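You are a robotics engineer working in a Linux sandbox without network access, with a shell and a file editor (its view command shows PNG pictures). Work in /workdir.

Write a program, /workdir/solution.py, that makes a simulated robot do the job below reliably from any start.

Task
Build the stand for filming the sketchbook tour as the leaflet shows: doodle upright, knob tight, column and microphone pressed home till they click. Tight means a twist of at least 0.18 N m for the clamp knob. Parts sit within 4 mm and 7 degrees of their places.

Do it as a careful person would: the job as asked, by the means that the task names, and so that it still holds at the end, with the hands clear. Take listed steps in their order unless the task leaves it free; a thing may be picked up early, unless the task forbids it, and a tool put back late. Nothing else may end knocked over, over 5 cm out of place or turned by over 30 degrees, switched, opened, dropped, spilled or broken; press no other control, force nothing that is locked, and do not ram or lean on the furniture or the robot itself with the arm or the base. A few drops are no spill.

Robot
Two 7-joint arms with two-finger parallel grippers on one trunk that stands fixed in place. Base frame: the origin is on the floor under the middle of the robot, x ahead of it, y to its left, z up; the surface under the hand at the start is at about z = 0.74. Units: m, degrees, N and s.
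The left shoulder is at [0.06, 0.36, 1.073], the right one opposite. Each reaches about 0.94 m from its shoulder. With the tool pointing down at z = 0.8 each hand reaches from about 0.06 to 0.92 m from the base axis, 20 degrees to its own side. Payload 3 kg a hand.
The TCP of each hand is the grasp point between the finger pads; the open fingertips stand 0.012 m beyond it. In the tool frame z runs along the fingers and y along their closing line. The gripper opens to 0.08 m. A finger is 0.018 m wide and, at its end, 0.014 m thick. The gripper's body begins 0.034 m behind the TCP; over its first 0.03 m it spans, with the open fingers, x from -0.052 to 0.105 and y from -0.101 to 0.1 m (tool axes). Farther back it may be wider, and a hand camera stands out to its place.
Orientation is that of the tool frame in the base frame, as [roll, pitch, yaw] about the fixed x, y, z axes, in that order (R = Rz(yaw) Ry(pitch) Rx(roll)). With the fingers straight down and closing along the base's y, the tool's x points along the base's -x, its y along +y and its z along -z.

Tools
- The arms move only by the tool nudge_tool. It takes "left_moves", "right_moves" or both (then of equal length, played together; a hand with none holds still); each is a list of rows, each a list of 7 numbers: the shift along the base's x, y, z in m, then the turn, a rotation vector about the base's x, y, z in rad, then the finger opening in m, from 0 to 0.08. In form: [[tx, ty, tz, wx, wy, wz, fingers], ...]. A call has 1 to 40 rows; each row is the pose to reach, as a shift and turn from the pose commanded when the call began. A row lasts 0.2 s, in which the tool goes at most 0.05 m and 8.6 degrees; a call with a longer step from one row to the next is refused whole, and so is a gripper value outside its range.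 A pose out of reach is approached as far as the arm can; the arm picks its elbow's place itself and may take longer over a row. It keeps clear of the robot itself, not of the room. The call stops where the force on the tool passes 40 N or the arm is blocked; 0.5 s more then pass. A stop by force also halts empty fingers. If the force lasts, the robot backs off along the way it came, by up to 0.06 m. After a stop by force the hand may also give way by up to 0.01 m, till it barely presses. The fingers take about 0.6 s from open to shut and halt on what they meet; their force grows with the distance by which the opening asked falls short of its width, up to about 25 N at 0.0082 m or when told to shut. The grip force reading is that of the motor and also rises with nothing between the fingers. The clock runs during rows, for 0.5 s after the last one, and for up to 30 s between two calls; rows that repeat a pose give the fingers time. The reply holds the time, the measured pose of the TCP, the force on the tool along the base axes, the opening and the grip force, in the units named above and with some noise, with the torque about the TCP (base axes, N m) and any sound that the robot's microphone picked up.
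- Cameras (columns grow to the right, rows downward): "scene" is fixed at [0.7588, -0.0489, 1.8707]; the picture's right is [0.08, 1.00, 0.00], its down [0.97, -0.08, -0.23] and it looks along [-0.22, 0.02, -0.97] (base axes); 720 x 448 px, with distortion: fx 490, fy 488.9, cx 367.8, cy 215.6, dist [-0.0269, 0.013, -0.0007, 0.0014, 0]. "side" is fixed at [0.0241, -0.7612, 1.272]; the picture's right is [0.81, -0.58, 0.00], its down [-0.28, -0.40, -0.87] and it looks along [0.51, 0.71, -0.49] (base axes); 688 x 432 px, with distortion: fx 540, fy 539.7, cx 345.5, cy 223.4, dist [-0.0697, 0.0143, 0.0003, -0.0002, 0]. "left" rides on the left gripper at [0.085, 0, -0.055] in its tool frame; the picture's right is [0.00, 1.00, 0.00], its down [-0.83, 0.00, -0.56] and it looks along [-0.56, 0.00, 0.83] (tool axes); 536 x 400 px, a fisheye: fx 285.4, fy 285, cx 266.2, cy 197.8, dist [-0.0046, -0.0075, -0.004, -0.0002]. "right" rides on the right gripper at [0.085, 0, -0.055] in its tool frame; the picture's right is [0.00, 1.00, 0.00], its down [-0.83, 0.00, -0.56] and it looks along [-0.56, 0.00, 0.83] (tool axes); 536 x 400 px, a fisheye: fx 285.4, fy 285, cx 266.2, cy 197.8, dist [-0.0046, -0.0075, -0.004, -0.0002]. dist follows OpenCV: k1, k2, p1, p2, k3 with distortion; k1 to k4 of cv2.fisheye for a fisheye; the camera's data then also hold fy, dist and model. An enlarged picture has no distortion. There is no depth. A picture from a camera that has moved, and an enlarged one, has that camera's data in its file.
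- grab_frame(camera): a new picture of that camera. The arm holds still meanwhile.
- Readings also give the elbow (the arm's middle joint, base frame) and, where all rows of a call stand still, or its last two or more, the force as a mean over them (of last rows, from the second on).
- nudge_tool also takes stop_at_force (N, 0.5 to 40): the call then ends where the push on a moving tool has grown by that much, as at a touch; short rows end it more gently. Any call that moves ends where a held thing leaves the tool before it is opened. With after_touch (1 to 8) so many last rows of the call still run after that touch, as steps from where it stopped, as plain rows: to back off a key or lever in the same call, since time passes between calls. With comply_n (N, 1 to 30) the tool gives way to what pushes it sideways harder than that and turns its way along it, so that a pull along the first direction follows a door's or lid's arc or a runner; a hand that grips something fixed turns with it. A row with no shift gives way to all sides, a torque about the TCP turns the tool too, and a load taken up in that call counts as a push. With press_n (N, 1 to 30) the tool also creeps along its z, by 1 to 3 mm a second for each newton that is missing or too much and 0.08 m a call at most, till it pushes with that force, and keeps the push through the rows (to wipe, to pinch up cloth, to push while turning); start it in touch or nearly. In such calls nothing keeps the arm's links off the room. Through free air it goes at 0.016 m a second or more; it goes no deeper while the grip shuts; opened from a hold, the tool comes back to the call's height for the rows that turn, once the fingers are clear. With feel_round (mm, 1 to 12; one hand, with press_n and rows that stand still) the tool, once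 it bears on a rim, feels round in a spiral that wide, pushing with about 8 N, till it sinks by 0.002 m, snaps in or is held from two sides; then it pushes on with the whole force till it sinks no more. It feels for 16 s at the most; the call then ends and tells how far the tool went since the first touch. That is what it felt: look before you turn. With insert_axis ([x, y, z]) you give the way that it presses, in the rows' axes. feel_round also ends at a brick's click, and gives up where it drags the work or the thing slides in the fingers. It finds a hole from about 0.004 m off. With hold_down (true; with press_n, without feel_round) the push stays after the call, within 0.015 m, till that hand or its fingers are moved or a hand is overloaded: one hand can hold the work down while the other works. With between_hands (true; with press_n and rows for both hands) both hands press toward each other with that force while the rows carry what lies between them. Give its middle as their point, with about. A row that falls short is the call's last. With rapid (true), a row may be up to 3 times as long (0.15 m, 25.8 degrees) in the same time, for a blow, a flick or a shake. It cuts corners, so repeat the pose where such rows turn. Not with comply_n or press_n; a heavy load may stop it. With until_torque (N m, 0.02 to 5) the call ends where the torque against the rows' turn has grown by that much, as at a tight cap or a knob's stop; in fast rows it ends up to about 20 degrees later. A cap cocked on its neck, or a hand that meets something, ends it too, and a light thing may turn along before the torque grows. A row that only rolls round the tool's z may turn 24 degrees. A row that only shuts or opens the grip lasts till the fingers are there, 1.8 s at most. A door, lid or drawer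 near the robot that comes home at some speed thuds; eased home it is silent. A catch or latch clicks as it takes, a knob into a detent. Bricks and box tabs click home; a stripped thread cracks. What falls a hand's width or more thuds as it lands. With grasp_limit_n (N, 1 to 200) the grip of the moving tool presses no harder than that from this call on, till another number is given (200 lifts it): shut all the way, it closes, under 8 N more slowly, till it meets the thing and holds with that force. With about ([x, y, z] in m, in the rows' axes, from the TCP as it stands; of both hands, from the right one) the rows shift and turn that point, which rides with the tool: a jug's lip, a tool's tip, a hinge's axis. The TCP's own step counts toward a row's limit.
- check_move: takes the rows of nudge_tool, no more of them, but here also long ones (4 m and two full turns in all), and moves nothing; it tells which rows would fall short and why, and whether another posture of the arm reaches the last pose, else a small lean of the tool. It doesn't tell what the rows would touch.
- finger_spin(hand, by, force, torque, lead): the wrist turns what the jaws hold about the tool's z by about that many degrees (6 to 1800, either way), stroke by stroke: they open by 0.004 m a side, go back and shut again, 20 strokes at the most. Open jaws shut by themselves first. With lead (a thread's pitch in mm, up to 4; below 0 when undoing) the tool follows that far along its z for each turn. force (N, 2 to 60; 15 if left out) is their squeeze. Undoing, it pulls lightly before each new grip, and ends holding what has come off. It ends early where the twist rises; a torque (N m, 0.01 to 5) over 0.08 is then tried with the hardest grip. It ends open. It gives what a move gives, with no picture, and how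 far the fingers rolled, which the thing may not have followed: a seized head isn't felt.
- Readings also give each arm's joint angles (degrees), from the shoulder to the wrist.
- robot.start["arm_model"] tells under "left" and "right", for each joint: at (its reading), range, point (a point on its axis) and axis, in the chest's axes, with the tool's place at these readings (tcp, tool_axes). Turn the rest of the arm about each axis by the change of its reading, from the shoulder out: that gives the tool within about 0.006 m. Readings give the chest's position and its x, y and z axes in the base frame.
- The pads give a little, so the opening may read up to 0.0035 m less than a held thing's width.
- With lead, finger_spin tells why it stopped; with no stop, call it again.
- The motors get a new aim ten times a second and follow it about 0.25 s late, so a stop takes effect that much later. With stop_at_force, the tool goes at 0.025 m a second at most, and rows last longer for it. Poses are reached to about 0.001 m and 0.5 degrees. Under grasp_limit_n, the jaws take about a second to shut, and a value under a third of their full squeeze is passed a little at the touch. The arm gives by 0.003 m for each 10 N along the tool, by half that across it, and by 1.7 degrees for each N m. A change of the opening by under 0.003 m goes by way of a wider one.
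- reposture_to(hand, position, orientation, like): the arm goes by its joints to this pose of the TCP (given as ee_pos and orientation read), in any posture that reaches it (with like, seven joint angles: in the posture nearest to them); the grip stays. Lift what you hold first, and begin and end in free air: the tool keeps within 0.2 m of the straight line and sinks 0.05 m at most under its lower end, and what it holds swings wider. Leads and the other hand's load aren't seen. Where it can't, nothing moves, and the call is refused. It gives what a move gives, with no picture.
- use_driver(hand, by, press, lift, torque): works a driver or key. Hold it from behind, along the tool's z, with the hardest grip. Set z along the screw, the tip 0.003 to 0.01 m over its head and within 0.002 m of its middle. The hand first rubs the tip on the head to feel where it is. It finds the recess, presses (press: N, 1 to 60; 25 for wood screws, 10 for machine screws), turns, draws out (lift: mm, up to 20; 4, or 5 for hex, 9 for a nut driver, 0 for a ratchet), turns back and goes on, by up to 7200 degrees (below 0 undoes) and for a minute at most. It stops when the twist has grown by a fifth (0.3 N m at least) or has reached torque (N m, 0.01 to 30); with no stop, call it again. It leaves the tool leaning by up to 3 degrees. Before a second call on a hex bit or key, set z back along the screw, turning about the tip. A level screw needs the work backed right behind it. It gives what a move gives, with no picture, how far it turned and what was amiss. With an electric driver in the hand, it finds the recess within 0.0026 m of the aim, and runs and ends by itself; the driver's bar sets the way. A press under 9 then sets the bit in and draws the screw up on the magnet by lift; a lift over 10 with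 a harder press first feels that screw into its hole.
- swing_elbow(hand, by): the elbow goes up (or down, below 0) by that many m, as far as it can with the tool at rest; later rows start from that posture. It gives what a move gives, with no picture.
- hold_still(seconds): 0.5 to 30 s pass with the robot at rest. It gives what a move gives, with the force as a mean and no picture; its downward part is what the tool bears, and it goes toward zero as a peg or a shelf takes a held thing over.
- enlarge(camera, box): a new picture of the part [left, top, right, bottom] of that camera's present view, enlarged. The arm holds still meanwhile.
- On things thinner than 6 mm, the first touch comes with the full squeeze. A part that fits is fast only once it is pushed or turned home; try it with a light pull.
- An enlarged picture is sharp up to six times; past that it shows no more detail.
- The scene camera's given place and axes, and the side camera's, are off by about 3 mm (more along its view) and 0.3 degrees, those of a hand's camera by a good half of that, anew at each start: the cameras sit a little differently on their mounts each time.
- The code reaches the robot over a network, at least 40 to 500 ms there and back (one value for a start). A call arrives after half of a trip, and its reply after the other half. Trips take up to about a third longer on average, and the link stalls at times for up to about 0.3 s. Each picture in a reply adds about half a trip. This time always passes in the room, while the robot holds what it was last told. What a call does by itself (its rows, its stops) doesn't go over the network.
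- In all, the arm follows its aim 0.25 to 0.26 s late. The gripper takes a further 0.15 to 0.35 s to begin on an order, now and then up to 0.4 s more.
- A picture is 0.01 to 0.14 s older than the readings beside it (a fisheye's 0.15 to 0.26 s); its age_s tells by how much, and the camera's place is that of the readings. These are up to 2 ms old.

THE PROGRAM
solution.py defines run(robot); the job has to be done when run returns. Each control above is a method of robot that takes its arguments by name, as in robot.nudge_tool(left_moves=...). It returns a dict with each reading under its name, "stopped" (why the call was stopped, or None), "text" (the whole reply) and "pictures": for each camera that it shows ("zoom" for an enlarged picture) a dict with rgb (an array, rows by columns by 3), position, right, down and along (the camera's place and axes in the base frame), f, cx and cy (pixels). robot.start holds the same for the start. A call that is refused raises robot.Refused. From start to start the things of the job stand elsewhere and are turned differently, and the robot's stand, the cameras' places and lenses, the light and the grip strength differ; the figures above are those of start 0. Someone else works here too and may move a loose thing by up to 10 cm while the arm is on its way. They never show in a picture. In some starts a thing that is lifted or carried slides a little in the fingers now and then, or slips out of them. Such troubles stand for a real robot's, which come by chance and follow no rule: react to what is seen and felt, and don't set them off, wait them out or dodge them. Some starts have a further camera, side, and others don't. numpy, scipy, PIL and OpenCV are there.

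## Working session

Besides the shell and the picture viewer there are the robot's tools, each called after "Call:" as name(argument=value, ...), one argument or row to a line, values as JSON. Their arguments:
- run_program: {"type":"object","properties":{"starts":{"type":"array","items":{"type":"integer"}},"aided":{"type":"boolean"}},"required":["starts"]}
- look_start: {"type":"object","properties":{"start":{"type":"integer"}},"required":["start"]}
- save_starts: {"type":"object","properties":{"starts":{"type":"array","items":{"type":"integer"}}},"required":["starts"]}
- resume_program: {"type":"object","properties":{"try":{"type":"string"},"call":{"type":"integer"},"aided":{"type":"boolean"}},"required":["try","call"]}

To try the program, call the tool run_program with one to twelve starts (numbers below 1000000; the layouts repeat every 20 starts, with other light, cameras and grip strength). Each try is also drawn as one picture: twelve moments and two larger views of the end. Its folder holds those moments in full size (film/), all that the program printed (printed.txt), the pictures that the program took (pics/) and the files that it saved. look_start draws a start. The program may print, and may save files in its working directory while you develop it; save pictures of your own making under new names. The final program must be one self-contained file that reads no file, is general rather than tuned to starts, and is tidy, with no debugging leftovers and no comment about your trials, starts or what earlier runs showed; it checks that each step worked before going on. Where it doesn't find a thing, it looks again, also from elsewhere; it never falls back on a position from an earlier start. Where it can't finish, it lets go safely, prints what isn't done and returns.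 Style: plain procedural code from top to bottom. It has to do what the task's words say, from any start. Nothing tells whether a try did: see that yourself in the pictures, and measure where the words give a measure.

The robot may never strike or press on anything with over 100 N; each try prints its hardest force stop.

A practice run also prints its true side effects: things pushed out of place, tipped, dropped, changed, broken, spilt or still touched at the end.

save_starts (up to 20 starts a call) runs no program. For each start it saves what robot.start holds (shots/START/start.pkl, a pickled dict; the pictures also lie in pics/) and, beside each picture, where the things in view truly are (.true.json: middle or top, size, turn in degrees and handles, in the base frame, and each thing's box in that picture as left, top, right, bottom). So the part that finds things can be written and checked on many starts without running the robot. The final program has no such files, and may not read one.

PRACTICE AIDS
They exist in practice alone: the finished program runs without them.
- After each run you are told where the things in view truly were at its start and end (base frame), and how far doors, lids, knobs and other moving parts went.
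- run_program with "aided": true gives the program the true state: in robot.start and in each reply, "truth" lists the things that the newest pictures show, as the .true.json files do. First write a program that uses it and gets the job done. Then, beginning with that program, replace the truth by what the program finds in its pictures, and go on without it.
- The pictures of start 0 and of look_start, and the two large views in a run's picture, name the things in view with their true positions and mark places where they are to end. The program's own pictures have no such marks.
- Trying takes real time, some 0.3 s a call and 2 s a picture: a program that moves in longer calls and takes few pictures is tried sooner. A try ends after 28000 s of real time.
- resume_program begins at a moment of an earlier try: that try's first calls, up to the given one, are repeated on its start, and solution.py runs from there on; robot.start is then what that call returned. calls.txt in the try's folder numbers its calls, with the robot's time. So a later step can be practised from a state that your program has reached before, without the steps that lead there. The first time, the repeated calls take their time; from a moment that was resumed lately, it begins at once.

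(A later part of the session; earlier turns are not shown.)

```bash
cd /workdir; cat dev/p5_plan.py
```

```text
# ---------------------------------------------------------------- choosing how to hold a part

# What a part sits on, its place there (mm), and the height above its place at which it meets the stand (mm).
SEATS = {
    'battery': ('base', (55.2, -62.1, 16), 5.8),
    'rest': ('base', (-30, 0, 15.8), 7),
    'book': ('rest', (0, 0, 17.2), 3.5),
    'column': ('base', (70.3, 0, 17.4), 26.3),
    'long spacer': ('column', (0, 0, 30.2), 149.1),
    'ring light': ('column', (0, 0, 90.2), 89.1),
    'short spacer': ('column', (0, 0, 112.2), 67.1),
    'arm': ('column', (0, 0, 147.2), 32.1),
    'knob': ('column', (0, 0, 169.2), 10.1),
    'microphone': ('arm', (-48, 0, 10), 6.8),
    'camera': ('arm', (-100.3, 0, -6), 16),
}
SLEEVES = ('long spacer', 'ring light', 'short spacer', 'arm')
SAGGING = ('ring light', 'arm')

# Middle of a hold (mm), direction in which the fingers close (degrees from x, or None for z), width (mm),
# how far the TCP may stay short of the middle (mm, the first is best), and what speaks against the hold.
HOLDS = {
    'battery': [((x, 0, 10), 90, 30, (11.5, 14), abs(x) / 12) for x in (0, 12, 20)]
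    + [((0, 0, 10), 0, 64, (11.5, 14), 2), ((0, 0, 10), None, 20, (4, 9), 2)],
    'rest': [((0, y, 4), 0, 58, (10, 12, 15), y / 10) for y in (0, 14)] + [((0, 35.7, 14), 0, 58.4, (4, 9), 2.5)],
    'book': [((0, y, 1), 0, 49, (5.5, 8.8, 12), abs(y) / 10) for y in (0, 12, -12)],
    'column': [((0, 0, z), 90, 16, (3, 6, 8), abs(z - 90) / 25) for z in (90, 105, 75, 115, 60, 150, 156)],
    'long spacer': [((0, 0, z), 90, 26, (0, 4, 8), 0.3 * k) for k, z in enumerate((50, 55, 40, 30))]
    + [((0, 0, 30), None, 60, (4, 8), 3)],
    'ring light': [((x, 0, 5.5), 90, 16, (8.5, 11), 0.3 * k) for k, x in enumerate((-38, -28))]
    + [((-100 + 42 * np.cos(a), 42 * np.sin(a), 7.4), np.degrees(a), 16, (6.5, 9), 2.5)
       for a in np.radians([45, -45, 90, -90])],
    'short spacer': [((0, 0, z), 90, 26, (0, 4, 8), 0.3 * k) for k, z in enumerate((30, 25, 17.5))]
    + [((0, 0, 17.5), None, 35, (4, 8), 3)],
    'arm': [((x, 0, 4.8), 90, 21.6, (9.2, 11.5), 0.5 * k) for k, x in enumerate((-50, -34, -62, -26))]
    + [((-100, 0, 2.5), 90, 65.6, (11.3,), 3)],
    'knob': [((0, 0, 11), 90, 31, (3.7, 6.5, 9.3), 0), ((0, 0, 9), None, 18, (2, 6), 3)],
    'microphone': [((0, 0, 28.5), 90, 21.2, (3.7, 7, 9.5), 0), ((0, 0, 9), 90, 16, (6, 9), 4)],
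    'camera': [((0, 0, 24), 90, 56, (6, 10), 0), ((0, 0, 24), 0, 40, (6, 10), 0.5), ((0, 0, 18.3), None, 36.6, (3, 8), 2)],
}


def seat(job, name):
    parent, place, _ = SEATS[name]
    return job.where[parent] @ pose(np.array(place) * MM)


def equals(name, T):
    """The poses that are as good as T; the book has a way up."""
    return [T] if name == 'book' else twins(name, T)


@lru_cache(None)
def grips(name):
    """All ways to hold a part: what speaks against each, the tool's pose in the part's frame, and the width."""
    found = []
    for middle, across, width, shorts, cost in HOLDS[name]:
        site = pose(np.array(middle) * MM, (90, 0, 0) if across is None else (0, 0, across - 90))
        boxes = gripper_boxes(min(WIDE, (width + 8) * MM))
        for quarter, more, flip in product(range(0, 360, 90), (-30, -15, -7.5, 0, 7.5, 15, 30, 45), (0, 180)):
            T = site @ pose(turn=(0, quarter + more, 0)) @ DOWN @ pose(turn=(0, 0, flip))
            collar_hidden = name in SAGGING and inverse(T)[0, 3] < 0
            for k, short in enumerate(shorts):
                if box_gap(backed(T, short * MM), *boxes, MODELS[name]['shell']) > 0.9 * MM:
                    found.append((cost + 0.8 * k + (more != 0) + 4 * collar_hidden, backed(T, short * MM), width * MM))
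    return [np.array(column) for column in zip(*found)]


def strain(job, hand, poses, steepest=92):
    """How awkward each of many tool poses is for an arm; infinite if out of reach or in the table."""
    lean = np.degrees(np.arccos(np.clip(-poses[..., 2, 2], -1, 1)))
    wrist = poses[..., :2, 3] - 0.207 * poses[..., :2, 2] - (0.06, 0.36 * HANDS[hand])
    yaw = np.arctan2(-poses[..., 1, 0] - poses[..., 0, 1], poses[..., 1, 1] - poses[..., 0, 0])
    twist = (np.degrees(yaw - np.arctan2(wrist[..., 1], wrist[..., 0])) + 40 * HANDS[hand] + 180) % 360 - 180
    reach = np.linalg.norm(wrist, axis=-1)
    middles, halves = gripper_boxes(0.02)
    low = poses[..., 2, 3] + (poses[..., 2, :3] @ middles.T - abs(poses[..., 2, :3]) @ halves.T).min(-1)
    cost = (lean / 32) ** 2 + (twist / 140) ** 4 + (twist / 200) ** 2 + (reach / 0.76) ** 6
    return np.where((lean < steepest) & (reach < 0.81) & (low > job.table), cost, np.inf)


def fall_for(name, hold):
    """How far over its place a sleeve has to be let go, for the hand to stay clear of the column."""
    middles, halves = gripper_boxes(0.04)
    lines = [(0, 0, 179.3), (3, 0, 179.3), (-3, 0, 179.3), (8, 8, 168), (8, -8, 168), (-8, 8, 168), (-8, -8, 168)]
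    depths = np.arange(0, 90, 1.5)
    points = (np.array(lines)[:, None] - depths[:, None] * UP - SEATS[name][1]) * MM
    inside = (abs(carry(inverse(hold), points)[:, :, None] - middles[:6]) < halves[:6] + 1.2 * MM).all(3).any((0, 2))
    return (depths[inside].max() + 1.5) * MM if inside.any() else 0.0


def crowding(job, poses, opening, exact, rough):
    """What speaks against some tool poses for their nearness to things; infinite if one would touch."""
    boxes, least = gripper_boxes(opening), 12 * MM
    for T in poses:
        least = min(least, box_gap(T, *boxes, rough, far=12 * MM))
        if least < 2 * MM or box_gap(T, *boxes, exact, job.table, 2 * MM) < 0.9 * MM:
            return np.inf
    return (12 - least / MM) ** 2 / 25


def rate_pick(job, hand, T, width, exact, rough):
    """The cost of taking a part with this tool pose, and the opening for it."""
    for extra, room in [(0, 14 * MM), (1, 8 * MM)]:
        opening = min(WIDE, width + room)
        cost = crowding(job, [backed(T, by) for by in (0, 0.02, 0.045, HOVER)] + [shifted(T, LIFT * UP)], opening, exact, rough)
        if cost < np.inf and all(arm_fits(job, hand, backed(T, by), rough) for by in (0, HOVER)):
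            return cost + extra + 3 * job.shunned.count(sign_of(hand, T)), opening
    return np.inf, None


def rate_place(job, hand, T, width, exact, rough, rise):
    """The cost of letting go of a part with this tool pose, coming from so far above."""
    stops = [T, shifted(T, rise * UP), backed(T, 0.02), backed(T, 0.04)]
    cost = crowding(job, stops, min(WIDE, width + 7 * MM), exact, rough)
    if cost < np.inf and all(arm_fits(job, hand, stop, rough) for stop in stops[:2]):
        return cost + 3 * job.shunned.count(sign_of(hand, T)), None
    return np.inf, None


def cheapest(costs, rate, bound):
    """Cost, number and detail of the best option under a bound, rating no more of them than needed."""
    best = np.inf, None, None
    for k in np.argsort(costs):
        if costs[k] >= min(bound, best[0]):
            break
        extra, detail = rate(k)
        if costs[k] + extra < min(bound, best[0]):
            best = costs[k] + extra, k, detail
    return best


def rolled(poses, degrees):
    """Tool poses tipped about the TCP, so that one finger stands higher than the other."""
    out = poses.copy()
    axes = unit(np.cross(poses[..., :3, 1], UP)).reshape(-1, 3)
    turns = Rotation.from_rotvec(axes * np.radians(degrees)).as_matrix().reshape(poses.shape[:-2] + (3, 3))
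    out[..., :3, :3] = turns @ poses[..., :3, :3]
    return out


def ways_to_pick(name, T):
    """For each grip the tool poses that give it on a part that lies so, and what speaks against their rolls."""
    picks = np.array(equals(name, T)) @ grips(name)[1][:, None]
    rolls, roll_costs = ([0, 8, -8, 15, -15], [0, 1.6, 1.6, 3, 3]) if name == 'column' else ([0, 7, -7], [0, 3, 3])
    return np.concatenate([rolled(picks, roll) for roll in rolls], axis=1), np.repeat(roll_costs, picks.shape[1])


def surroundings(job, name, poses):
    """Points on the well known and on the roughly known things near some poses of a part."""
    known = [other for other in job.where if other in job.fitted or 'board' in other]
    clouds = [np.concatenate([carry(job.where[other], MODELS[other]['shell']) for other in known]),
              obstacles(job, known + [name])]
    tree = cKDTree(np.array(poses)[:, :2, 3])
    return [points[tree.query(points[:, :2])[0] < reach] for points, reach in zip(clouds, (0.33, 0.5))]


def plan_move(job, name, goals, onto_stand, like=None):
    """The easiest hand and grip that take a part from where it lies to one of some poses, or None.

    With like, only that plan's hand and grips that are turned about as its are weighed."""
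    start = job.where[name]
    exact, rough = surroundings(job, name, [start])
    at_pick = np.concatenate([exact, carry(start, MODELS[name]['shell'])]), rough
    at_place = surroundings(job, name, goals)
    costs, holds, widths = grips(name)
    ends = np.array([T for goal in goals for T in equals(name, goal)])
    (picks, roll_costs), places = ways_to_pick(name, start), ends @ holds[:, None]
    if like:
        roll_costs = np.where(np.einsum('ijkl,kl->ij', picks[..., :3, :3], like.pick[:3, :3]) > 2.8, roll_costs, np.inf)
    falls = np.zeros(places.shape[:2])
    if onto_stand and name in SLEEVES:
        for k, twin in np.argwhere((places[..., 2, 2] < 0.05) & np.isfinite(roll_costs + costs[:, None]).any(1)[:, None]):
            same = np.flatnonzero(ends[:twin, 2, 2] * ends[twin, 2, 2] > 0)
            falls[k, twin] = falls[k, same[0]] if len(same) else fall_for(name, inverse(goals[0]) @ places[k, twin])
    places[..., 2, 3] += falls
    rise = (SEATS[name][2] + 15) * MM if onto_stand else 0.03
    choices = []
    for hand in [like.hand] if like else HANDS:
        pick_costs = strain(job, hand, picks) + roll_costs
        place_costs = strain(job, hand, places, 3 if onto_stand and name == 'knob' else 92) + falls / (5 * MM)
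        least = costs + pick_costs.min(1) + place_costs.min(1)
        choices += [(least[k], k, hand, pick_costs[k], place_costs[k]) for k in np.flatnonzero(least < np.inf)]
    best, bound = None, 22
    for least, k, hand, pick_costs, place_costs in sorted(choices, key=lambda choice: choice[0]):
        if least >= bound:
            break
        pick_cost, i, opening = cheapest(
            pick_costs, lambda i: rate_pick(job, hand, picks[k, i], widths[k], *at_pick),
            bound - costs[k] - place_costs.min())
        place_cost, j, _ = cheapest(
            place_costs, lambda j: rate_place(job, hand, places[k, j], widths[k], *at_place, rise - falls[k, j]),
            bound - costs[k] - pick_cost)
        if place_cost < np.inf:
            bound = costs[k] + pick_cost + place_cost
            goal = goals[j * len(goals) // len(ends)]
            best = SimpleNamespace(name=name, hand=hand, grip=inverse(ends[j] @ holds[k]) @ goal, width=widths[k],
                                   pick=picks[k, i], opening=opening, start=start, goal=goal, onto_stand=onto_stand,
                                   fall=falls[k, j], cost=bound)
    return best


def sign_of(hand, T):
    """A coarse name for a tool pose, by which one that failed is known again."""
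    return hand, *np.rint(T[:3, 3] / 0.02), *np.rint(2 * T[:3, 0])


def free_places(job, name, turn, apart=0.0, side=0):
    """Poses in which a part that is turned so has room, the best for each of some yaws.

    They are so far apart from the stand and, if it can be, on one side of the table."""
    things = obstacles(job, [name])
    stand = job.where['base'][:3, 3]
    spots = np.array([(x, y, 0) for x in np.arange(0.34, 0.76, 0.02) for y in np.arange(-0.72, 0.55, 0.02)])
    spots[:, 2] = level_at(job, spots)
    inside = -spots[:, :2] @ job.table_top[:, :2].T - job.table_top[:, 2]
    trees = {z: cKDTree(things[things[:, 2] > z + 2 * MM, :2]) for z in set(spots[:, 2])}
    tall = cKDTree(things[things[:, 2] > job.table + 0.028, :2]).query(spots[:, :2])[0]
    away = np.linalg.norm(spots[:, :2] - stand[:2], axis=1)
    places = []
    for yaw in range(0, 360 if any(turn) else PERIOD[name] or 1, 45):
        T = pose(turn=(0, 0, yaw)) @ resting(name, turn)
        outline = carry(T, MODELS[name]['shell'][::1 + len(MODELS[name]['shell']) // 60])
        feet, room = spots[:, None] + outline, np.zeros(len(spots))
        to_edge = (inside - (outline[:, :2] @ job.table_top[:, :2].T).max(0)).min(1)
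        level = (level_at(job, feet) == spots[:, 2:]).all(1) & (spots[:, 2] < job.table + 0.01)
        for z, tree in trees.items():
            some = (spots[:, 2] == z) & level & (away > apart) & (to_edge > 0.03)
            room[some] = tree.query(feet[some, :, :2], distance_upper_bound=0.06)[0].min(1)
        merit = np.minimum(room, 0.06) + 0.5 * np.minimum(tall, 0.16) + 0.5 * np.minimum(to_edge, 0.08)
        merit += 0.5 * np.minimum(side * spots[:, 1], 0) - 0.1 * abs(spots[:, 0] - 0.52) - 0.05 * abs(away - 0.3)
        if room.max() > 12 * MM:
            places.append(shifted(T, spots[np.argmax(np.where(room > 12 * MM, merit, -1))]))
    return places


def plan_aside(job, name, turn, apart=0.0):
    """A move that lays a part on a free spot, turned so, on the side of either hand; or None."""
    for side in (0, 1, -1):
        places = free_places(job, name, turn, apart, side)
        plan = plan_move(job, name, places, False) if places else None
        if plan:
            return plan
    return None


def turns_to_rest_in(name):
    return TUMBLES[name] if name == 'column' else [(0, 0, 0)] + TUMBLES[name]


def imagined(job, where, fitted=()):
    """A copy of the job in which some parts are elsewhere."""
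    return SimpleNamespace(**{**vars(job), 'where': {**job.where, **where}, 'fitted': [*job.fitted, *fitted]})


def pick_cost(job, name, limit=12):
    """How hard it is to take a part at all, up to a limit."""
    start = job.where[name]
    exact, rough = surroundings(job, name, [start])
    costs, _, widths = grips(name)
    picks, roll_costs = ways_to_pick(name, start)
    found = limit
    for hand in HANDS:
        def rate(k):
            hold, twin = divmod(k, picks.shape[1])
            return rate_pick(job, hand, picks[hold, twin], widths[hold], exact, rough)
        found = min(found, cheapest((costs[:, None] + roll_costs + strain(job, hand, picks)).ravel(), rate, found)[0])
    return found


def plan_clearing(job):
    """A move that takes a part out of the way before the growing stand keeps the hands from it, or None."""
    later = job
    for name in PARTS:
        if name in job.fitted:
            continue
        if name in job.where and name not in job.cleared and pick_cost(later, name) > pick_cost(job, name) + 4:
            plan = plan_aside(job, name, (0, 0, 0), 0.22)
            if plan:
                return plan
        later = imagined(later, {name: seat(later, name)}, [name])
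    return None


def uprightness(name, T):
    return max(twin[2, 2] for twin in twins(name, T))


def plan_fitting(job, name):
    """The next move of a part: to its place, or where that is hard, to a spot from which it is easier; or None."""
    best = plan_move(job, name, [seat(job, name)], True)
    if best is None and pick_cost(job, name, 20) == 20:
        return None
    bound = best.cost - 4 if best else np.inf
    for turn in turns_to_rest_in(name):
        first = plan_aside(job, name, turn) if bound > 5 else None
        if first:
            then = plan_move(imagined(job, {name: first.goal}), name, [seat(job, name)], True)
            gain = uprightness(name, first.goal) - uprightness(name, job.where[name])
            if then or gain > 0.3 or gain > -0.3 and name not in job.cleared:
                cost = 0.5 * first.cost + (then.cost if then else 60 - 20 * gain)
                if cost < bound:
                    best, bound = first, cost
        if best and bound < 35 and not any(turn):
            break
    return best


def plan_making_room(job, name):
    """A move that takes away the nearest loose part that keeps the hands from another one, or None."""
    here = outline_points(name, job.where[name])
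    gaps = {other: cKDTree(here).query(outline_points(other, job.where[other]))[0].min() for other in PARTS
            if other in job.where and other != name and other not in job.fitted + job.cleared}
    for other in sorted(gaps, key=gaps.get):
        for turn in turns_to_rest_in(other) if gaps[other] < 0.12 and pick_cost(job, other) < 12 else []:
            plan = plan_aside(job, other, turn)
            if plan:
                return plan
    return None


def plan_next(job, name):
    """The next move toward getting a part into its place."""
    plan = (plan_clearing(job) if name == 'column' else None) or plan_fitting(job, name) or plan_making_room(job, name)
    if plan is None:
        raise Setback('no grip takes the %s toward its place' % name)
    return plan
```

```bash
cd /workdir; cat dev/p6_job.py
```

```text
# ---------------------------------------------------------------- picking up

def replan(job, plan):
    """The plan brought up to date with what has been seen since; None if it no longer makes sense."""
    goals = [seat(job, plan.name) if plan.onto_stand else plan.goal]
    fresh = plan_move(job, plan.name, goals, plan.onto_stand, plan)
    if fresh and fresh.cost < plan.cost + 4:
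        if plan.onto_stand or alike(plan.name, fresh.start, plan.start, 15 * MM, 8):
            return fresh
    return None


def side_look(job, plan):
    """A view of a part from beside the way that the hand will take to it."""
    start = tool(job, plan.hand)[:3, 3]
    beside = [plan.pick @ pose((x, y, -z)) for z in (0.11, 0.15) for x, y in [(0, 0.08), (0, -0.08), (0.06, 0), (-0.05, 0)]]
    beside[:2] = sorted(beside[:2], key=lambda T: np.linalg.norm(T[:3, 3] - start))
    view = view_from(job, plan.hand, beside + [backed(plan.pick, 0.11)],
                     outline_points(plan.name, job.where[plan.name], 45 * MM))
    if view is None:
        job.shunned.append(sign_of(plan.hand, plan.pick))
        raise Setback('there is no room to look at the %s' % plan.name)
    return view


def approach(job, plan):
    """Takes the hand close over a part, measuring it from two sides. Gives the final plan, or None if a new one is due."""
    name, hand = plan.name, plan.hand
    views = [side_look(job, plan)]
    for _ in range(3):
        if not recognise(job, views, name):
            raise Setback('the %s is not where it was' % name)
        if len(views) == 1:
            refresh_neighbours(job, views[0], name)
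        plan = replan(job, plan)
        if plan is None:
            if len(views) == 1 and not look_closer(job, name):
                raise Setback('the %s is not where it was' % name)
            return None
        job.opening[hand] = plan.opening
        if len(views) > 1 and arrived(job, hand, backed(plan.pick, HOVER), 12 * MM, 10):
            return plan
        travel(job, hand, backed(plan.pick, HOVER))
        views.append(hand_view(job, hand, outline_points(name, job.where[name], 10 * MM)))
    return None


def pick_up(job, plan):
    """Shuts the fingers on a part that the hand is close over, and sees whether it lines up with them or stays as it lay."""
    name, hand = plan.name, plan.hand
    set_fingers(job, hand, plan.opening)
    settle(job, hand, backed(plan.pick, HOVER - 0.025))
    if feel(job, hand, plan.pick) and not arrived(job, hand, plan.pick, 2 * MM, 2):
        job.shunned.append(sign_of(hand, plan.pick))
        raise Setback('the fingers met something on their way to the %s' % name)
    view = hand_view(job, hand, outline_points(name, job.where[name], 6 * MM))
    score, lay = best_fit([view], name, [job.where[name]], (2, 2, 1, 1, 1, 3), FINE)
    if score < 0.8 * SURE:
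        raise Setback('the %s is no longer between the fingers' % name)
    set_fingers(job, hand, 0)
    if abs(job.readings[hand + '_opening'] - plan.width + MM) > 3.5 * MM:
        job.shunned.append(sign_of(hand, plan.pick))
        raise Setback('the fingers did not close on the %s' % name)
    now = tool(job, hand)
    off = inverse(now) @ plan.pick
    plan.grip = pose(off[:3, 3] * [1, 0, 1], np.degrees(turn_between(np.eye(4), off)) * [0, 1, 0]) @ plan.grip
    job.held = plan
    del job.where[name]
    view, score, found = measure_grip(job, (1, 0.6, 0.3, 0.5, 1, 0.5))
    if degrees_between(found, nearest_twin(name, lay, found)) > 2:
        askew_score, askew = best_fit([view], name, [nearest_twin(name, lay, found)], (1, 2, 0.5, 3, 1, 3), FINE, now[:3, :3])
        if askew_score > score + 0.08:
            score, found = askew_score, askew
    if score > SURE:
        plan.grip = inverse(now) @ found


def depth_in_seat(job):
    """How far the held part has gone into or onto what it is to sit on; None if it is not over its place."""
    name = job.held.name
    if SEATS[name][0] in job.fitted:
        x, y, z = (inverse(seat(job, name)) @ tool(job, job.held.hand) @ job.held.grip)[:3, 3]
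        if np.hypot(x, y) < 8 * MM:
            return SEATS[name][2] * MM - z
    return None


def lift(job, rise):
    """Raises the held part straight up, and at least clear of its place if it is there."""
    hand, depth = job.held.hand, depth_in_seat(job)
    if depth is not None:
        rise = max(rise, depth + 15 * MM)
    if rise > MM and feel(job, hand, shifted(tool(job, hand), rise * UP), 12):
        name = job.held.name
        let_go(job)
        raise Setback('the %s does not come free' % name)


# ---------------------------------------------------------------- putting down

def bring(job, goal, height):
    """The tool pose that holds the part so high over a pose."""
    return shifted(goal, height * UP) @ inverse(job.held.grip)


def height_over(job, goal):
    return (tool(job, job.held.hand) @ job.held.grip)[2, 3] - goal[2, 3]


def let_go(job):
    """Opens the fingers a little and draws them back."""
    held, job.held = job.held, None
    job.where[held.name] = tool(job, held.hand) @ held.grip
    set_fingers(job, held.hand, min(WIDE, held.width + 7 * MM))
    if feel(job, held.hand, backed(tool(job, held.hand), 0.04)):
        raise Setback('the fingers caught on the %s' % held.name)


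def hover_over(job, goal, height):
    """Carries the held part to so high over a pose. Tells whether it is then seen to be there."""
    for _ in range(3):
        travel(job, job.held.hand, bring(job, goal, height))
        if check_grip(job) and arrived(job, job.held.hand, bring(job, goal, height), 8 * MM, 5):
            return True
    return False


def put_down(job, goal):
    """Sets the held part down on the table or a board."""
    hover_over(job, goal, 0.05)
    if not feel(job, job.held.hand, bring(job, goal, 0.02), 4):
        feel(job, job.held.hand, bring(job, goal, -8 * MM), 3, 2 * MM)
    let_go(job)


def put_aside(job):
    """Sets the held part down on a free spot that suits the grip it is in, or else just as it is held."""
    held = job.held
    as_held = tuple(np.degrees(turn_between(np.eye(4), tool(job, held.hand) @ held.grip)))
    for turn in turns_to_rest_in(held.name) + [as_held]:
        goals = [T for place in free_places(job, held.name, turn, 0, HANDS[held.hand]) for T in twins(held.name, place)]
        for fall in (0, 3 * MM, 8 * MM, 20 * MM) if goals else ():
            places, near = shifted(np.array(goals), fall * UP) @ inverse(held.grip), surroundings(job, held.name, goals)
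            best = cheapest(strain(job, held.hand, places),
                            lambda k: rate_place(job, held.hand, places[k], held.width, *near, 0.03), 22)[1]
            if best is not None:
                return put_down(job, shifted(goals[best], fall * UP))
    raise Setback('there is no room to put the %s down' % held.name)


# ---------------------------------------------------------------- fitting

CLICKING = ('column', 'microphone')
FASTENED = CLICKING + ('knob',)
TIGHT = 0.3
PITCH = 1.0
PLAY = {'book': 1.2, 'rest': 1.8, 'knob': 1.8, 'microphone': 1.8}


def refit_parent(job, hand, name):
    """Measures what a part is to sit on, with the hand that brings it; where that is hidden, the base.

    A view that grazes the table cannot tell farther from higher, and is believed only across its line of sight."""
    parent, _, entry = SEATS[name]
    reach = max(0.04, MODELS[name]['radius']) if parent != 'base' else 0.09
    looks = [(parent, carry(seat(job, name), entry * MM * UP + reach * AROUND), SURE),
             ('base', outline_points('base', job.where['base']), 0.25)]
    for thing, points, enough in looks:
        view, start = hand_view(job, hand, points), job.where[thing]
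        sight = unit(points.mean(0) - view['T'][:3, 3])
        grazing = max(0, 1 - 2 * sight[2] ** 2)
        axes = pose(turn=(0, 0, np.degrees(np.arctan2(sight[1], sight[0]))))[:3, :3]
        rest = 0.15 + 2 * grazing, 0.02, 0.02
        score, T = best_fit([view], thing, [start], (0.4 - 0.35 * grazing, 0.4, *rest, 0.02), FINE, axes)
        moved_score, moved = best_fit([view], thing, [start], (4 * (1.01 - grazing) ** 3, 4, *rest, 2), axes=axes)
        if moved_score > max(score + 0.08, 0.42):
            score, T = moved_score, moved
        if score > enough:
            T[2, 3] = start[2, 3]
            if thing == 'column':
                T = shifted(start, T[:3, 3] - start[:3, 3])
            if thing in ('base', 'column') or distance(start, T) > 2.5 * MM:
                return move_stand(job, T @ inverse(start) @ job.where['base'])
            job.where[thing] = T
            return
    raise Setback('the stand is not where it was')


def press(job, force, rows, **options):
    """Pushes the held part straight down with a force."""
    hand = job.held.hand
    play(job, hand, [tool(job, hand)] * rows, press_n=force, insert_axis=[0, 0, -1], **options)


def lower(job, goal, until):
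    """Lowers the held part by touch while it yields. Tells whether it got down to a height."""
    hand = job.held.hand
    for _ in range(5):
        before = height_over(job, goal)
        feel(job, hand, shifted(tool(job, hand), (job.held.fall - before - 2 * MM) * UP), 7, 4 * MM if before > 0.04 else 2 * MM)
        if height_over(job, goal) < until:
            return True
        if before - height_over(job, goal) < 0.5 * MM:
            break
    return False


def slip_in(job, goal, until):
    """Lowers the held part into its place. Where it meets a rim, it is lifted a little and tried to each side."""
    name, hand = job.held.name, job.held.hand
    step = PLAY.get(name, 2.5) * MM
    offsets = [far * step * np.array([np.cos(a), np.sin(a), 0])
               for far, first in [(1, 0), (1.8, 30)] for a in np.radians(first + np.array([0, 180, 60, 240, 120, 300]))]
    for offset in offsets + [np.zeros(3)]:
        if lower(job, goal, until):
            return True
        height = height_over(job, goal)
        if height < (SEATS[name][2] - 16) * MM:
            break
        feel(job, hand, shifted(tool(job, hand), 2.5 * MM * UP), 12)
        feel(job, hand, bring(job, shifted(goal, offset), height + 2.5 * MM))
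    press(job, 10, 10, feel_round=2)
    return height_over(job, goal) < until or lower(job, goal, until)


def click_home(job, goal):
    """Presses the held part down until it is heard to click or is all the way in."""
    job.sounds = ''
    if not slip_in(job, goal, 4.5 * MM):
        return False
    for force in (15, 22, 30):
        press(job, force, 8)
        if 'snap' in job.sounds or 'click' in job.sounds:
            return True
    return height_over(job, goal) < 1.2 * MM


def screw_tight(job, goal):
    """Sets the knob on the thread and turns it until the twist is well over what counts as tight.

    A knob that binds while it still stands high is taken off again."""
    if not slip_in(job, goal, 8.7 * MM):
        return False
    hand = job.held.hand
    for _ in range(5):
        reply = call(job, 'finger_spin', hand=hand, by=1440, force=20, torque=TIGHT, lead=PITCH)
        if 'torque asked for' in str(reply['stopped']):
            if height_over(job, goal) < 4.5 * MM:
                return True
            call(job, 'finger_spin', hand=hand, by=-1440, force=40, lead=-PITCH)
            break
    let_go(job)
    raise Setback('the knob does not come tight')


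def in_place(job, name):
    """Whether a part is on its seat; the ring light and the arm sag on the column until they are clamped."""
    T, goal = job.where[name], seat(job, name)
    off = nearest_twin(name, T, goal)[:3, 3] - goal[:3, 3]
    angle = degrees_between(T, goal) if name == 'book' else misfit(name, T, goal)[1]
    if name in SLEEVES:
        return np.linalg.norm(off[:2]) < 5 * MM and abs(off[2]) < 4 * MM and angle < 13
    return np.linalg.norm(off) < 3.5 * MM and angle < 5.5


def sits_well(job, hand, name):
    """Whether a part that was let go is seen in its place. It is noted where it is."""
    goal, released = seat(job, name), job.where[name]
    points = outline_points(name, goal, 10 * MM)
    starts = [goal @ pose((0, 0, 0.2 * MM * sag), (0, -sag, 0)) for sag in ((0, 2.5, 5, 8) if name in SAGGING else (0,))]
    views = [hand_view(job, hand, points)]
    score, job.where[name] = best_fit(views, name, starts, (2, 2, 2, 2, 2, 5), FINE)
    if score < 0.5 or not in_place(job, name):
        views += views_round(job, hand, points, 0.17, [(-50, 0), (50, 0)])
        score, job.where[name] = best_fit(views, name, starts + [released, shifted(goal, 6 * MM * UP)], (4, 4, 4, 6, 6, 8))
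    if score > SURE and not in_place(job, name):
        measure_stand(job, hand)
    return score > SURE and in_place(job, name)


def note_fitted(job, name):
    """Counts a part as one with the stand. Tightening the knob straightens what sagged."""
    job.fitted.append(name)
    for part in job.fitted[1:]:
        if part not in SAGGING or 'knob' in job.fitted:
            job.where[part] = seat(job, part)


def go_home(job, goal, attempt):
    """Takes the held part the last bit of its way. Tells whether it got there."""
    name = job.held.name
    if name in CLICKING:
        return click_home(job, goal)
    if name == 'knob':
        return screw_tight(job, goal)
    return slip_in(job, goal, job.held.fall + (6 if name in SLEEVES else 2 + attempt) * MM)


def put_in_place(job):
    """Carries the held part to its place, gets it home, lets go and checks it."""
    name, hand = job.held.name, job.held.hand
    entry = SEATS[name][2] * MM
    started = name in FASTENED and (depth_in_seat(job) or 0) > 2 * MM
    for attempt in range(3):
        if attempt or not started:
            lift(job, 0 if attempt else LIFT)
            if not hover_over(job, seat(job, name), entry + 15 * MM):
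                raise Setback('the %s has shifted too far in the fingers' % name)
            refit_parent(job, hand, name)
            settle(job, hand, bring(job, seat(job, name), entry + 4 * MM))
        if go_home(job, seat(job, name), attempt):
            break
    else:
        raise Setback('the %s does not go home' % name)
    let_go(job)
    if name not in FASTENED and not sits_well(job, hand, name):
        job.last_seen[name] = middle_of(name, seat(job, name))
        raise Setback('the %s does not sit in its place' % name)
    note_fitted(job, name)


def move_part(job, plan):
    """Takes a part where a plan says, unless a closer look calls for a new plan."""
    if plan.onto_stand and plan.name == 'column':
        measure_stand(job, plan.hand)
    plan = approach(job, plan)
    if plan:
        pick_up(job, plan)
        if plan.onto_stand:
            return put_in_place(job)
        lift(job, LIFT)
        put_down(job, plan.goal)
        job.cleared.append(plan.name)


def free_hands(job):
    """Puts down what is held and draws the fingers back from whatever they are near."""
    if job.held:
        lift(job, 0)
        put_aside(job)
    for hand in HANDS:
        if hand not in job.parked:
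            if job.opening[hand] == 0:
                set_fingers(job, hand, min(WIDE, job.readings[hand + '_opening'] + 8 * MM))
            if hand_gap(job, tool(job, hand), WIDE, obstacles(job)) < 20 * MM:
                feel(job, hand, backed(tool(job, hand), 0.06), 8)


def fit_part(job, name):
    """Gets one part into its place, taking stock and starting afresh after each setback."""
    doubtful = name if name in job.last_seen else None
    for _ in range(20):
        moving = doubtful or name
        try:
            if doubtful:
                free_hands(job)
                take_stock(job)
                find_again(job, doubtful)
                doubtful, moving = None, name
            if name not in FASTENED and in_place(job, name):
                return note_fitted(job, name)
            plan = plan_next(job, name)
            moving = plan.name
            move_part(job, plan)
        except Setback as setback:
            print('Setback:', setback)
            doubtful = moving
        if name in job.fitted:
            return
        if job.lost.count(doubtful) > 1:
            break
    raise Setback('the %s could not be fitted' % name)


# ---------------------------------------------------------------- the job

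def begin(job):
    """Takes both hands out of the scene camera's way and finds the things."""
    for _ in range(5):
        try:
            for hand in HANDS:
                if hand not in job.parked:
                    move(job, hand, shifted(tool(job, hand), (-0.05, 0, 1.1 - tool(job, hand)[2, 3])))
                    park(job, hand)
            return survey(job)
        except Setback as setback:
            print('Setback:', setback)
    raise Setback('the things on the table are not to be made out')


def look_over(job):
    """Looks at the finished stand from two sides. Loose parts that are not seen in their places count as not fitted."""
    hand = nearer_hand(job.where['base'][:3, 3])
    measure_stand(job, hand)
    points = np.concatenate([outline_points(name, job.where[name]) for name in PARTS])
    views = list(views_round(job, hand, points, 0.26, [(-70, 15), (70, 15)]))
    for name in ('battery', 'book', 'camera'):
        model, goal = MODELS[name], seat(job, name)
        if any(unblocked(view, model, goal, model['skin']).mean() > 0.15 for view in views):
            score, job.where[name] = best_fit(views, name, [goal], (1.5, 1.5, 1.5, 1.5, 1.5, 3), FINE)
            if score < 0.25 or not in_place(job, name):
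                job.fitted.remove(name)
                job.last_seen[name] = middle_of(name, goal)


def build(job):
    """Fits all parts in the leaflet's order, and once more any that the last look does not find in place."""
    for inspected in (False, True):
        for name in PARTS:
            if name not in job.fitted:
                fit_part(job, name)
        if not inspected:
            look_over(job)


def withdraw(job):
    """Sets down whatever is held and takes both hands clear."""
    for _ in range(3):
        try:
            free_hands(job)
            for hand in HANDS:
                park(job, hand)
            return
        except Setback as setback:
            print('Setback:', setback)


def run(robot):
    job = SimpleNamespace(robot=robot, readings=dict(robot.start), sounds='', table=0.74, table_top=None, where={},
                          last_seen={}, fitted=['base'], cleared=[], held=None, clutter=np.zeros((0, 3)), parked=set(),
                          shunned=[], lost=[], arms={hand: read_arm(robot.start, hand) for hand in HANDS},
                          opening={hand: WIDE for hand in HANDS}, gain={hand: np.ones(3) for hand in HANDS},
                          mount={camera: np.eye(4) for camera in ('left', 'right', 'scene')})
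    try:
        begin(job)
        build(job)
    except Setback as setback:
        print('Giving up:', setback)
    withdraw(job)
    missing = [name for name in PARTS if name not in job.fitted]
    print('Not fitted: ' + ', '.join(missing) if missing else 'The stand is built.')
```

```bash
cd /workdir; cat dev/p3_robot.py
```

```text
# ---------------------------------------------------------------- the arms

HANDS = {'left': 1, 'right': -1}
DOWN = np.diag([-1.0, 1.0, -1.0, 1.0])
WIDE = 0.08
HOVER = 0.075
LIFT = 0.03


class Setback(Exception):
    """A step did not work out and has to be taken up again."""


def call(job, control, **arguments):
    try:
        reply = getattr(job.robot, control)(**arguments)
    except job.robot.Refused as refusal:
        raise Setback('the robot refused a call: %s' % refusal)
    job.readings.update(reply)
    job.sounds += ' %s' % reply.get('heard', '')
    return reply


def tool(job, hand):
    T = np.eye(4)
    T[:3, :3] = Rotation.from_euler('xyz', job.readings[hand + '_orientation'], degrees=True).as_matrix()
    T[:3, 3] = job.readings[hand + '_ee_pos']
    return T


def tool_pose(place, yaw, lean=(0, 0)):
    """The tool pointing down, turned by a yaw and then leant by a level rotation vector (degrees)."""
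    return pose(place, (lean[0], lean[1], 0)) @ pose(turn=(0, 0, yaw)) @ DOWN


def lean_of(T):
    return np.degrees(np.arccos(np.clip(-T[2, 2], -1, 1)))


def heading(hand, T):
    return np.degrees(np.arctan2(T[1, 3] - 0.36 * HANDS[hand], T[0, 3] - 0.06))


def unfold(hand, T):
    """Place, yaw and lean of a tool pose as six numbers, the yaw counted within the wrist's range."""
    lean = unit(np.cross(T[:3, 2], UP)) * lean_of(T)
    upright = pose(turn=-lean) @ T @ DOWN
    middle = heading(hand, T) - 45 * HANDS[hand]
    yaw = middle + (np.degrees(np.arctan2(upright[1, 0], upright[0, 0])) - middle + 180) % 360 - 180
    return np.array([*T[:3, 3], yaw, *lean[:2]])


def backed(T, by):
    return shifted(T, -by * T[:3, 2])


def joint_frames(arm, angles):
    """Points and axes of the joints and the pose of the tool at these joint angles (rad), in the base frame."""
    T, points, axes = arm['chest'], [], []
    for point, axis, turn in zip(arm['point'], arm['axis'], angles - arm['at']):
        points.append(T[:3, :3] @ point + T[:3, 3])
        axes.append(T[:3, :3] @ axis)
        hinge = np.eye(4)
        hinge[:3, :3] = cv2.Rodrigues(axis * turn)[0]
        hinge[:3, 3] = point - hinge[:3, :3] @ point
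        T = T @ hinge
    return np.array(points), np.array(axes), T @ arm['tool']


def posture(job, hand, T):
    """Joint angles (rad) with the elbow up that come nearest to a tool pose, and whether they reach it."""
    arm = job.arms[hand]
    easy = np.radians([-HANDS[hand] * heading(hand, T), 20, 0, 100, 0, 60,
                       HANDS[hand] * (unfold(hand, T)[3] - heading(hand, T))])
    angles = easy
    for count in range(45):
        points, axes, now = joint_frames(arm, angles)
        error = np.concatenate([T[:3, 3] - now[:3, 3], 0.3 * turn_between(now, T)])
        if count > 6 and np.linalg.norm(error) < 0.5 * MM:
            return angles, True
        slope = np.vstack([np.cross(axes, now[:3, 3] - points).T, 0.3 * axes.T])
        pull = (easy - angles) * [0.1, 0, 0.2, 0, 0.1, 0, 0] * (count < 6)
        step = pull + slope.T @ np.linalg.solve(slope @ slope.T + 1e-4 * np.eye(6), error - slope @ pull)
        angles = np.clip(angles + step / max(1, abs(step).max() / 0.5), *arm['limits'])
    return angles, False


def read_arm(start, hand):
    model = start['arm_model'][hand]
    chest, end = pose(start['chest position']), pose(model['tcp'])
    chest[:3, :3], end[:3, :3] = np.transpose(start['chest axes']), np.transpose(model['tool_axes'])
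    limits = np.array(model['range']).T + [[8], [-8]]
    limits[0, 3] = 34
    return dict(chest=chest, tool=end, point=np.array(model['point']), axis=unit(np.array(model['axis'])),
                at=np.radians(model['at']), limits=np.radians(limits))


def between(hand, start, end, step, turn):
    """Tool poses from start to end, at most a step (m) and a turn (degrees) apart."""
    a, b = unfold(hand, start), unfold(hand, end)
    count = max(distance(start, end) / step, (abs(b[3] - a[3]) + 0.7 * np.linalg.norm(b[4:] - a[4:])) / turn,
                np.linalg.norm(b[4:] - a[4:]) / turn)
    return [tool_pose(c[:3], c[3], c[4:]) for c in np.linspace(a, b, int(count) + 2)[1:]]


def along(hand, stops, step, turn):
    return [T for a, b in zip(stops, stops[1:]) for T in between(hand, a, b, step, turn)]


def rows_through(job, hand, poses):
    now, last, rows = tool(job, hand), np.zeros(3), []
    for T in poses:
        turn = turn_between(now, T)
        last = turn - 2 * np.pi * unit(turn) if np.linalg.norm(turn - last) > np.pi else turn
        rows.append([*map(float, T[:3, 3] - now[:3, 3]), *map(float, last), float(job.opening[hand])])
    return rows


def check_held(job):
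    """Notes it if the held part has left the fingers."""
    held = job.held
    if held and job.readings[held.hand + '_opening'] < held.width - 7 * MM:
        job.held = None
        job.last_seen[held.name] = carry(tool(job, held.hand) @ held.grip, MODELS[held.name]['middle'])
        raise Setback('the %s slipped out of the fingers' % held.name)


def play(job, hand, poses, **options):
    """Takes the tool through poses, one for each row. Tells why it was stopped, if it was."""
    while poses:
        now = tool(job, hand)
        count = next((k for k, T in enumerate(poses) if k == 40 or degrees_between(now, T) > 165), len(poses))
        reply = call(job, 'nudge_tool', **{hand + '_moves': rows_through(job, hand, poses[:count])}, **options)
        check_held(job)
        if reply['stopped']:
            return reply['stopped']
        poses = poses[count:]
    return None


def arrived(job, hand, end, shift, angle):
    return distance(tool(job, hand), end) < shift and degrees_between(tool(job, hand), end) < angle


def move(job, hand, *ends):
    """Moves through free air by way of some poses."""
    for way in (ends, ends[-1:]):
        poses = along(hand, [tool(job, hand), *way], 0.03 if job.held else 0.04, 7)
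        stopped = play(job, hand, poses + poses[-1:] * 2)
        if stopped:
            raise Setback('the %s arm was stopped: %s' % (hand, stopped))
        if arrived(job, hand, ends[-1], 6 * MM, 2):
            return
    raise Setback('the %s arm fell short' % hand)


def feel(job, hand, end, force=6, step=4 * MM):
    """Moves finely until the tool is at a pose or touches something. Tells whether it touched."""
    poses = between(hand, tool(job, hand), end, step, 2)
    return play(job, hand, poses + poses[-1:], stop_at_force=force, comply_n=30) is not None


def settle(job, hand, end):
    """Goes to a pose close by as exactly as the arm can."""
    for _ in range(3):
        if feel(job, hand, end):
            raise Setback('the %s hand met something' % hand)
        if arrived(job, hand, end, 0.6 * MM, 0.5):
            break


def set_fingers(job, hand, opening):
    job.opening[hand] = opening
    call(job, 'nudge_tool', **{hand + '_moves': rows_through(job, hand, [tool(job, hand)] * 3)})


# ---------------------------------------------------------------- keeping clear

def gripper_boxes(opening):
    """Middles and half sizes of boxes round the gripper, in the tool frame; those behind the fingers with room to spare."""
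    half = opening / MM / 2
    spans = [(-25, 25, -105, 105, -50, -31), (-33, 33, -105, 105, -112, -50), (-55, -25, -19, 19, -85, -39),
             (72, 113, -19, 19, -86, -44), (52, 75, -10, 10, -92, -62), (30, 52, -10, 10, -102, -72),
             (-48, 48, -48, 48, -175, -105), (-92, -45, -36, 36, -160, -108)]
    for x, inner, outer, low, high in [(8.8, 0, 14.5, -5, 12.3), (10, 4, 20, -14, -5), (10.5, 7, 26, -34, -14)]:
        spans += [(-x, x, half + inner, half + outer, low, high), (-x, x, -half - outer, -half - inner, low, high)]
    spans = np.array(spans).reshape(-1, 3, 2) * MM
    return spans.mean(2), (spans[..., 1] - spans[..., 0]) / 2


def box_gap(T, middles, halves, points, floor=-np.inf, far=25 * MM):
    """The least gap between boxes that ride on a pose and some points or a floor, up to a far one."""
    centres, extents = carry(T, middles), halves @ abs(T[:3, :3]).T
    low, high = (centres - extents).min(0), (centres + extents).max(0)
    gap = min(far, low[2] - floor)
    near = points[points[:, 2] > low[2] - far]
    near = carry(inverse(T), near[((near > low - far) & (near < high + far)).all(1)]).T
    if near.size:
        x, y, z = (abs(near[k] - middles[:, k, None]) - halves[:, k, None] for k in range(3))
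        gap = min(gap, np.maximum(np.maximum(x, y), z).min())
    return gap


def hand_gap(job, T, opening, points):
    return box_gap(T, *gripper_boxes(opening), points, job.table)


def part_gap(job, name, T, points):
    return box_gap(T, MODELS[name]['middle'][None], MODELS[name]['half'][None], points, job.table)


def arm_fits(job, hand, T, points, with_ease=True):
    """Whether wrist and forearm are clear at a tool pose and, if asked for, the arm reaches it with ease."""
    angles, reached = posture(job, hand, T)
    joints = joint_frames(job.arms[hand], angles)[0]
    spine = np.concatenate([np.linspace(joints[3], joints[5], 7), np.linspace(joints[5], backed(T, 0.207)[:3, 3], 3)])
    near = points[points[:, 2] > spine[:, 2].min() - 0.075]
    return ((reached or not with_ease) and spine[:, 2].min() > job.table + 0.08
            and np.linalg.norm(near[:, None] - spine, axis=2).min(initial=1) > (0.075 if with_ease else 0.065))


def obstacles(job, without=()):
    clouds = [carry(T, MODELS[name]['shell']) for name, T in job.where.items() if name not in without]
    return np.concatenate(clouds + [job.clutter])


def way_gap(job, T, opening, points):
    gap = hand_gap(job, T, opening, points)
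    return min(gap, part_gap(job, job.held.name, T @ job.held.grip, points)) if job.held else gap


def ways_out(T):
    """Poses close by, through which a tool pose can be left or come to."""
    steps = [(far * np.cos(angle), far * np.sin(angle), 0) for far in (0.04, 0.09) for angle in np.radians(range(0, 360, 45))]
    return [T, backed(T, 0.07)] + [shifted(backed(T, by), step) for by in (0, 0.04) for step in steps]


def low_routes(start, end):
    """Ways that stay low for their first part."""
    across = (end - start)[:3, 3] * [1, 1, 0]
    for share, rise in product((0.5, 0.35), (0.015, 0.05, 0.085)):
        low = shifted(start, rise * UP)
        yield [low, shifted(low, share * across), shifted(end, 0.8 * (share - 1) * across), end]


def routes(job, hand, end, clear):
    """Ways to a tool pose, from straight to high and drawn in. A part is not raised high near the table's edge."""
    start = tool(job, hand)
    if job.held and end[2, 3] > start[2, 3] + 0.1 and (job.table_top @ (*start[:2, 3], 1)).max() > -0.13:
        yield from low_routes(start, end)
    yield [end]
    for open_above in (False, True):
        firsts, lasts = ([*islice((T for T in ways_out(stop) if not open_above or clear([stop, T, shifted(T, 0.16 * UP)])), 2)]
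                         for stop in (start, end))
        for last, first in product(lasts, firsts):
            inward = [(0.45, 0.3 * HANDS[hand]) - T[:2, 3] for T in (first, last)]
            for pull, rise in sorted(product((0, 0.07, 0.15, 0.3), (0, 0.04, 0.08, 0.13, 0.2)), key=sum):
                height = max(first[2, 3], last[2, 3]) + rise
                high = [shifted(T, (*unit(way) * min(pull, np.linalg.norm(way)), height - T[2, 3]))
                        for T, way in zip((first, last), inward)]
                stops = [start, first, *high, last, end]
                yield [b for a, b in zip(stops, stops[1:]) if not np.allclose(a, b)]


def travel(job, hand, end):
    """Takes the hand, with what it holds, to a pose by a way that is clear and in reach."""
    for other in HANDS:
        if other != hand:
            park(job, other)
    job.parked.discard(hand)
    go_round(job, hand, end)


def clear_routes(job, hand, end):
    """The routes to a pose that keep off all things: the roomy ones first, then the tight ones."""
    start, points = tool(job, hand), obstacles(job)
    opening = max(job.opening[hand], job.readings[hand + '_opening'])
    gaps = [(way_gap(job, T, opening, points) - MM, T) for T in (start, end)]
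    for room, growth, with_ease in [(20 * MM, 0.25, True), (20 * MM, 0.25, False), (7 * MM, 0.05, False), (2 * MM, 0, False)]:
        def clear(stops):
            return all(way_gap(job, T, opening, points) >= min(room, *(gap + growth * distance(T, stop) for gap, stop in gaps))
                       for T in along(hand, stops, 0.015, 8))

        for route in routes(job, hand, end, clear):
            if clear([start] + route) and all(arm_fits(job, hand, T, points, with_ease)
                                              for T in along(hand, [start] + route, 0.08, 40)[:-1]):
                yield route


def go_round(job, hand, end):
    """Goes to a pose by a clear route. An arm that has wound itself up too far for that is first unwound, high up."""
    for attempt in range(2):
        if attempt:
            unwind(job, hand)
        for route in islice(clear_routes(job, hand, end), 16):
            if in_reach(job, hand, route):
                return move(job, hand, *route)
    raise Setback('there is no clear way for the %s arm' % hand)


def in_reach(job, hand, route):
    poses = along(hand, [tool(job, hand)] + route, 0.02, 10)
    poses = poses[::-1 - len(poses) // 20][::-1]
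    reply = call(job, 'check_move', **{hand + '_moves': rows_through(job, hand, poses)})
    return 'fall short' not in reply['text']


def reset_posture(job, hand, end):
    """Goes to a pose by the joints, with the elbow up."""
    orientation = Rotation.from_matrix(end[:3, :3]).as_euler('xyz', degrees=True)
    call(job, 'reposture_to', hand=hand, position=end[:3, 3].tolist(), orientation=orientation.tolist(),
         like=np.degrees(posture(job, hand, end)[0]).tolist())
    check_held(job)


def unwind(job, hand):
    """Takes the hand as far toward a place high over the table as it gets, and gives the arm its plain posture there."""
    call(job, 'swing_elbow', hand=hand, by=0.4)
    high = tool_pose((0.45, 0.25 * HANDS[hand], 1.12), -45 * HANDS[hand])
    for route in islice(clear_routes(job, hand, high), 1):
        play(job, hand, along(hand, [tool(job, hand)] + route, 0.02, 7), stop_at_force=10)
    if tool(job, hand)[2, 3] > 1.05:
        reset_posture(job, hand, high)


def park(job, hand):
    """Takes a hand out of the way of the other one and of the scene camera."""
    if hand not in job.parked:
        end = tool_pose((0.27, 0.62 * HANDS[hand], 1.1), 30 * HANDS[hand])
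        go_round(job, hand, end)
        job.parked.add(hand)
        if abs(job.readings[hand + '_joint angles'] - np.degrees(posture(job, hand, end)[0])).max() > 60:
            reset_posture(job, hand, end)
```

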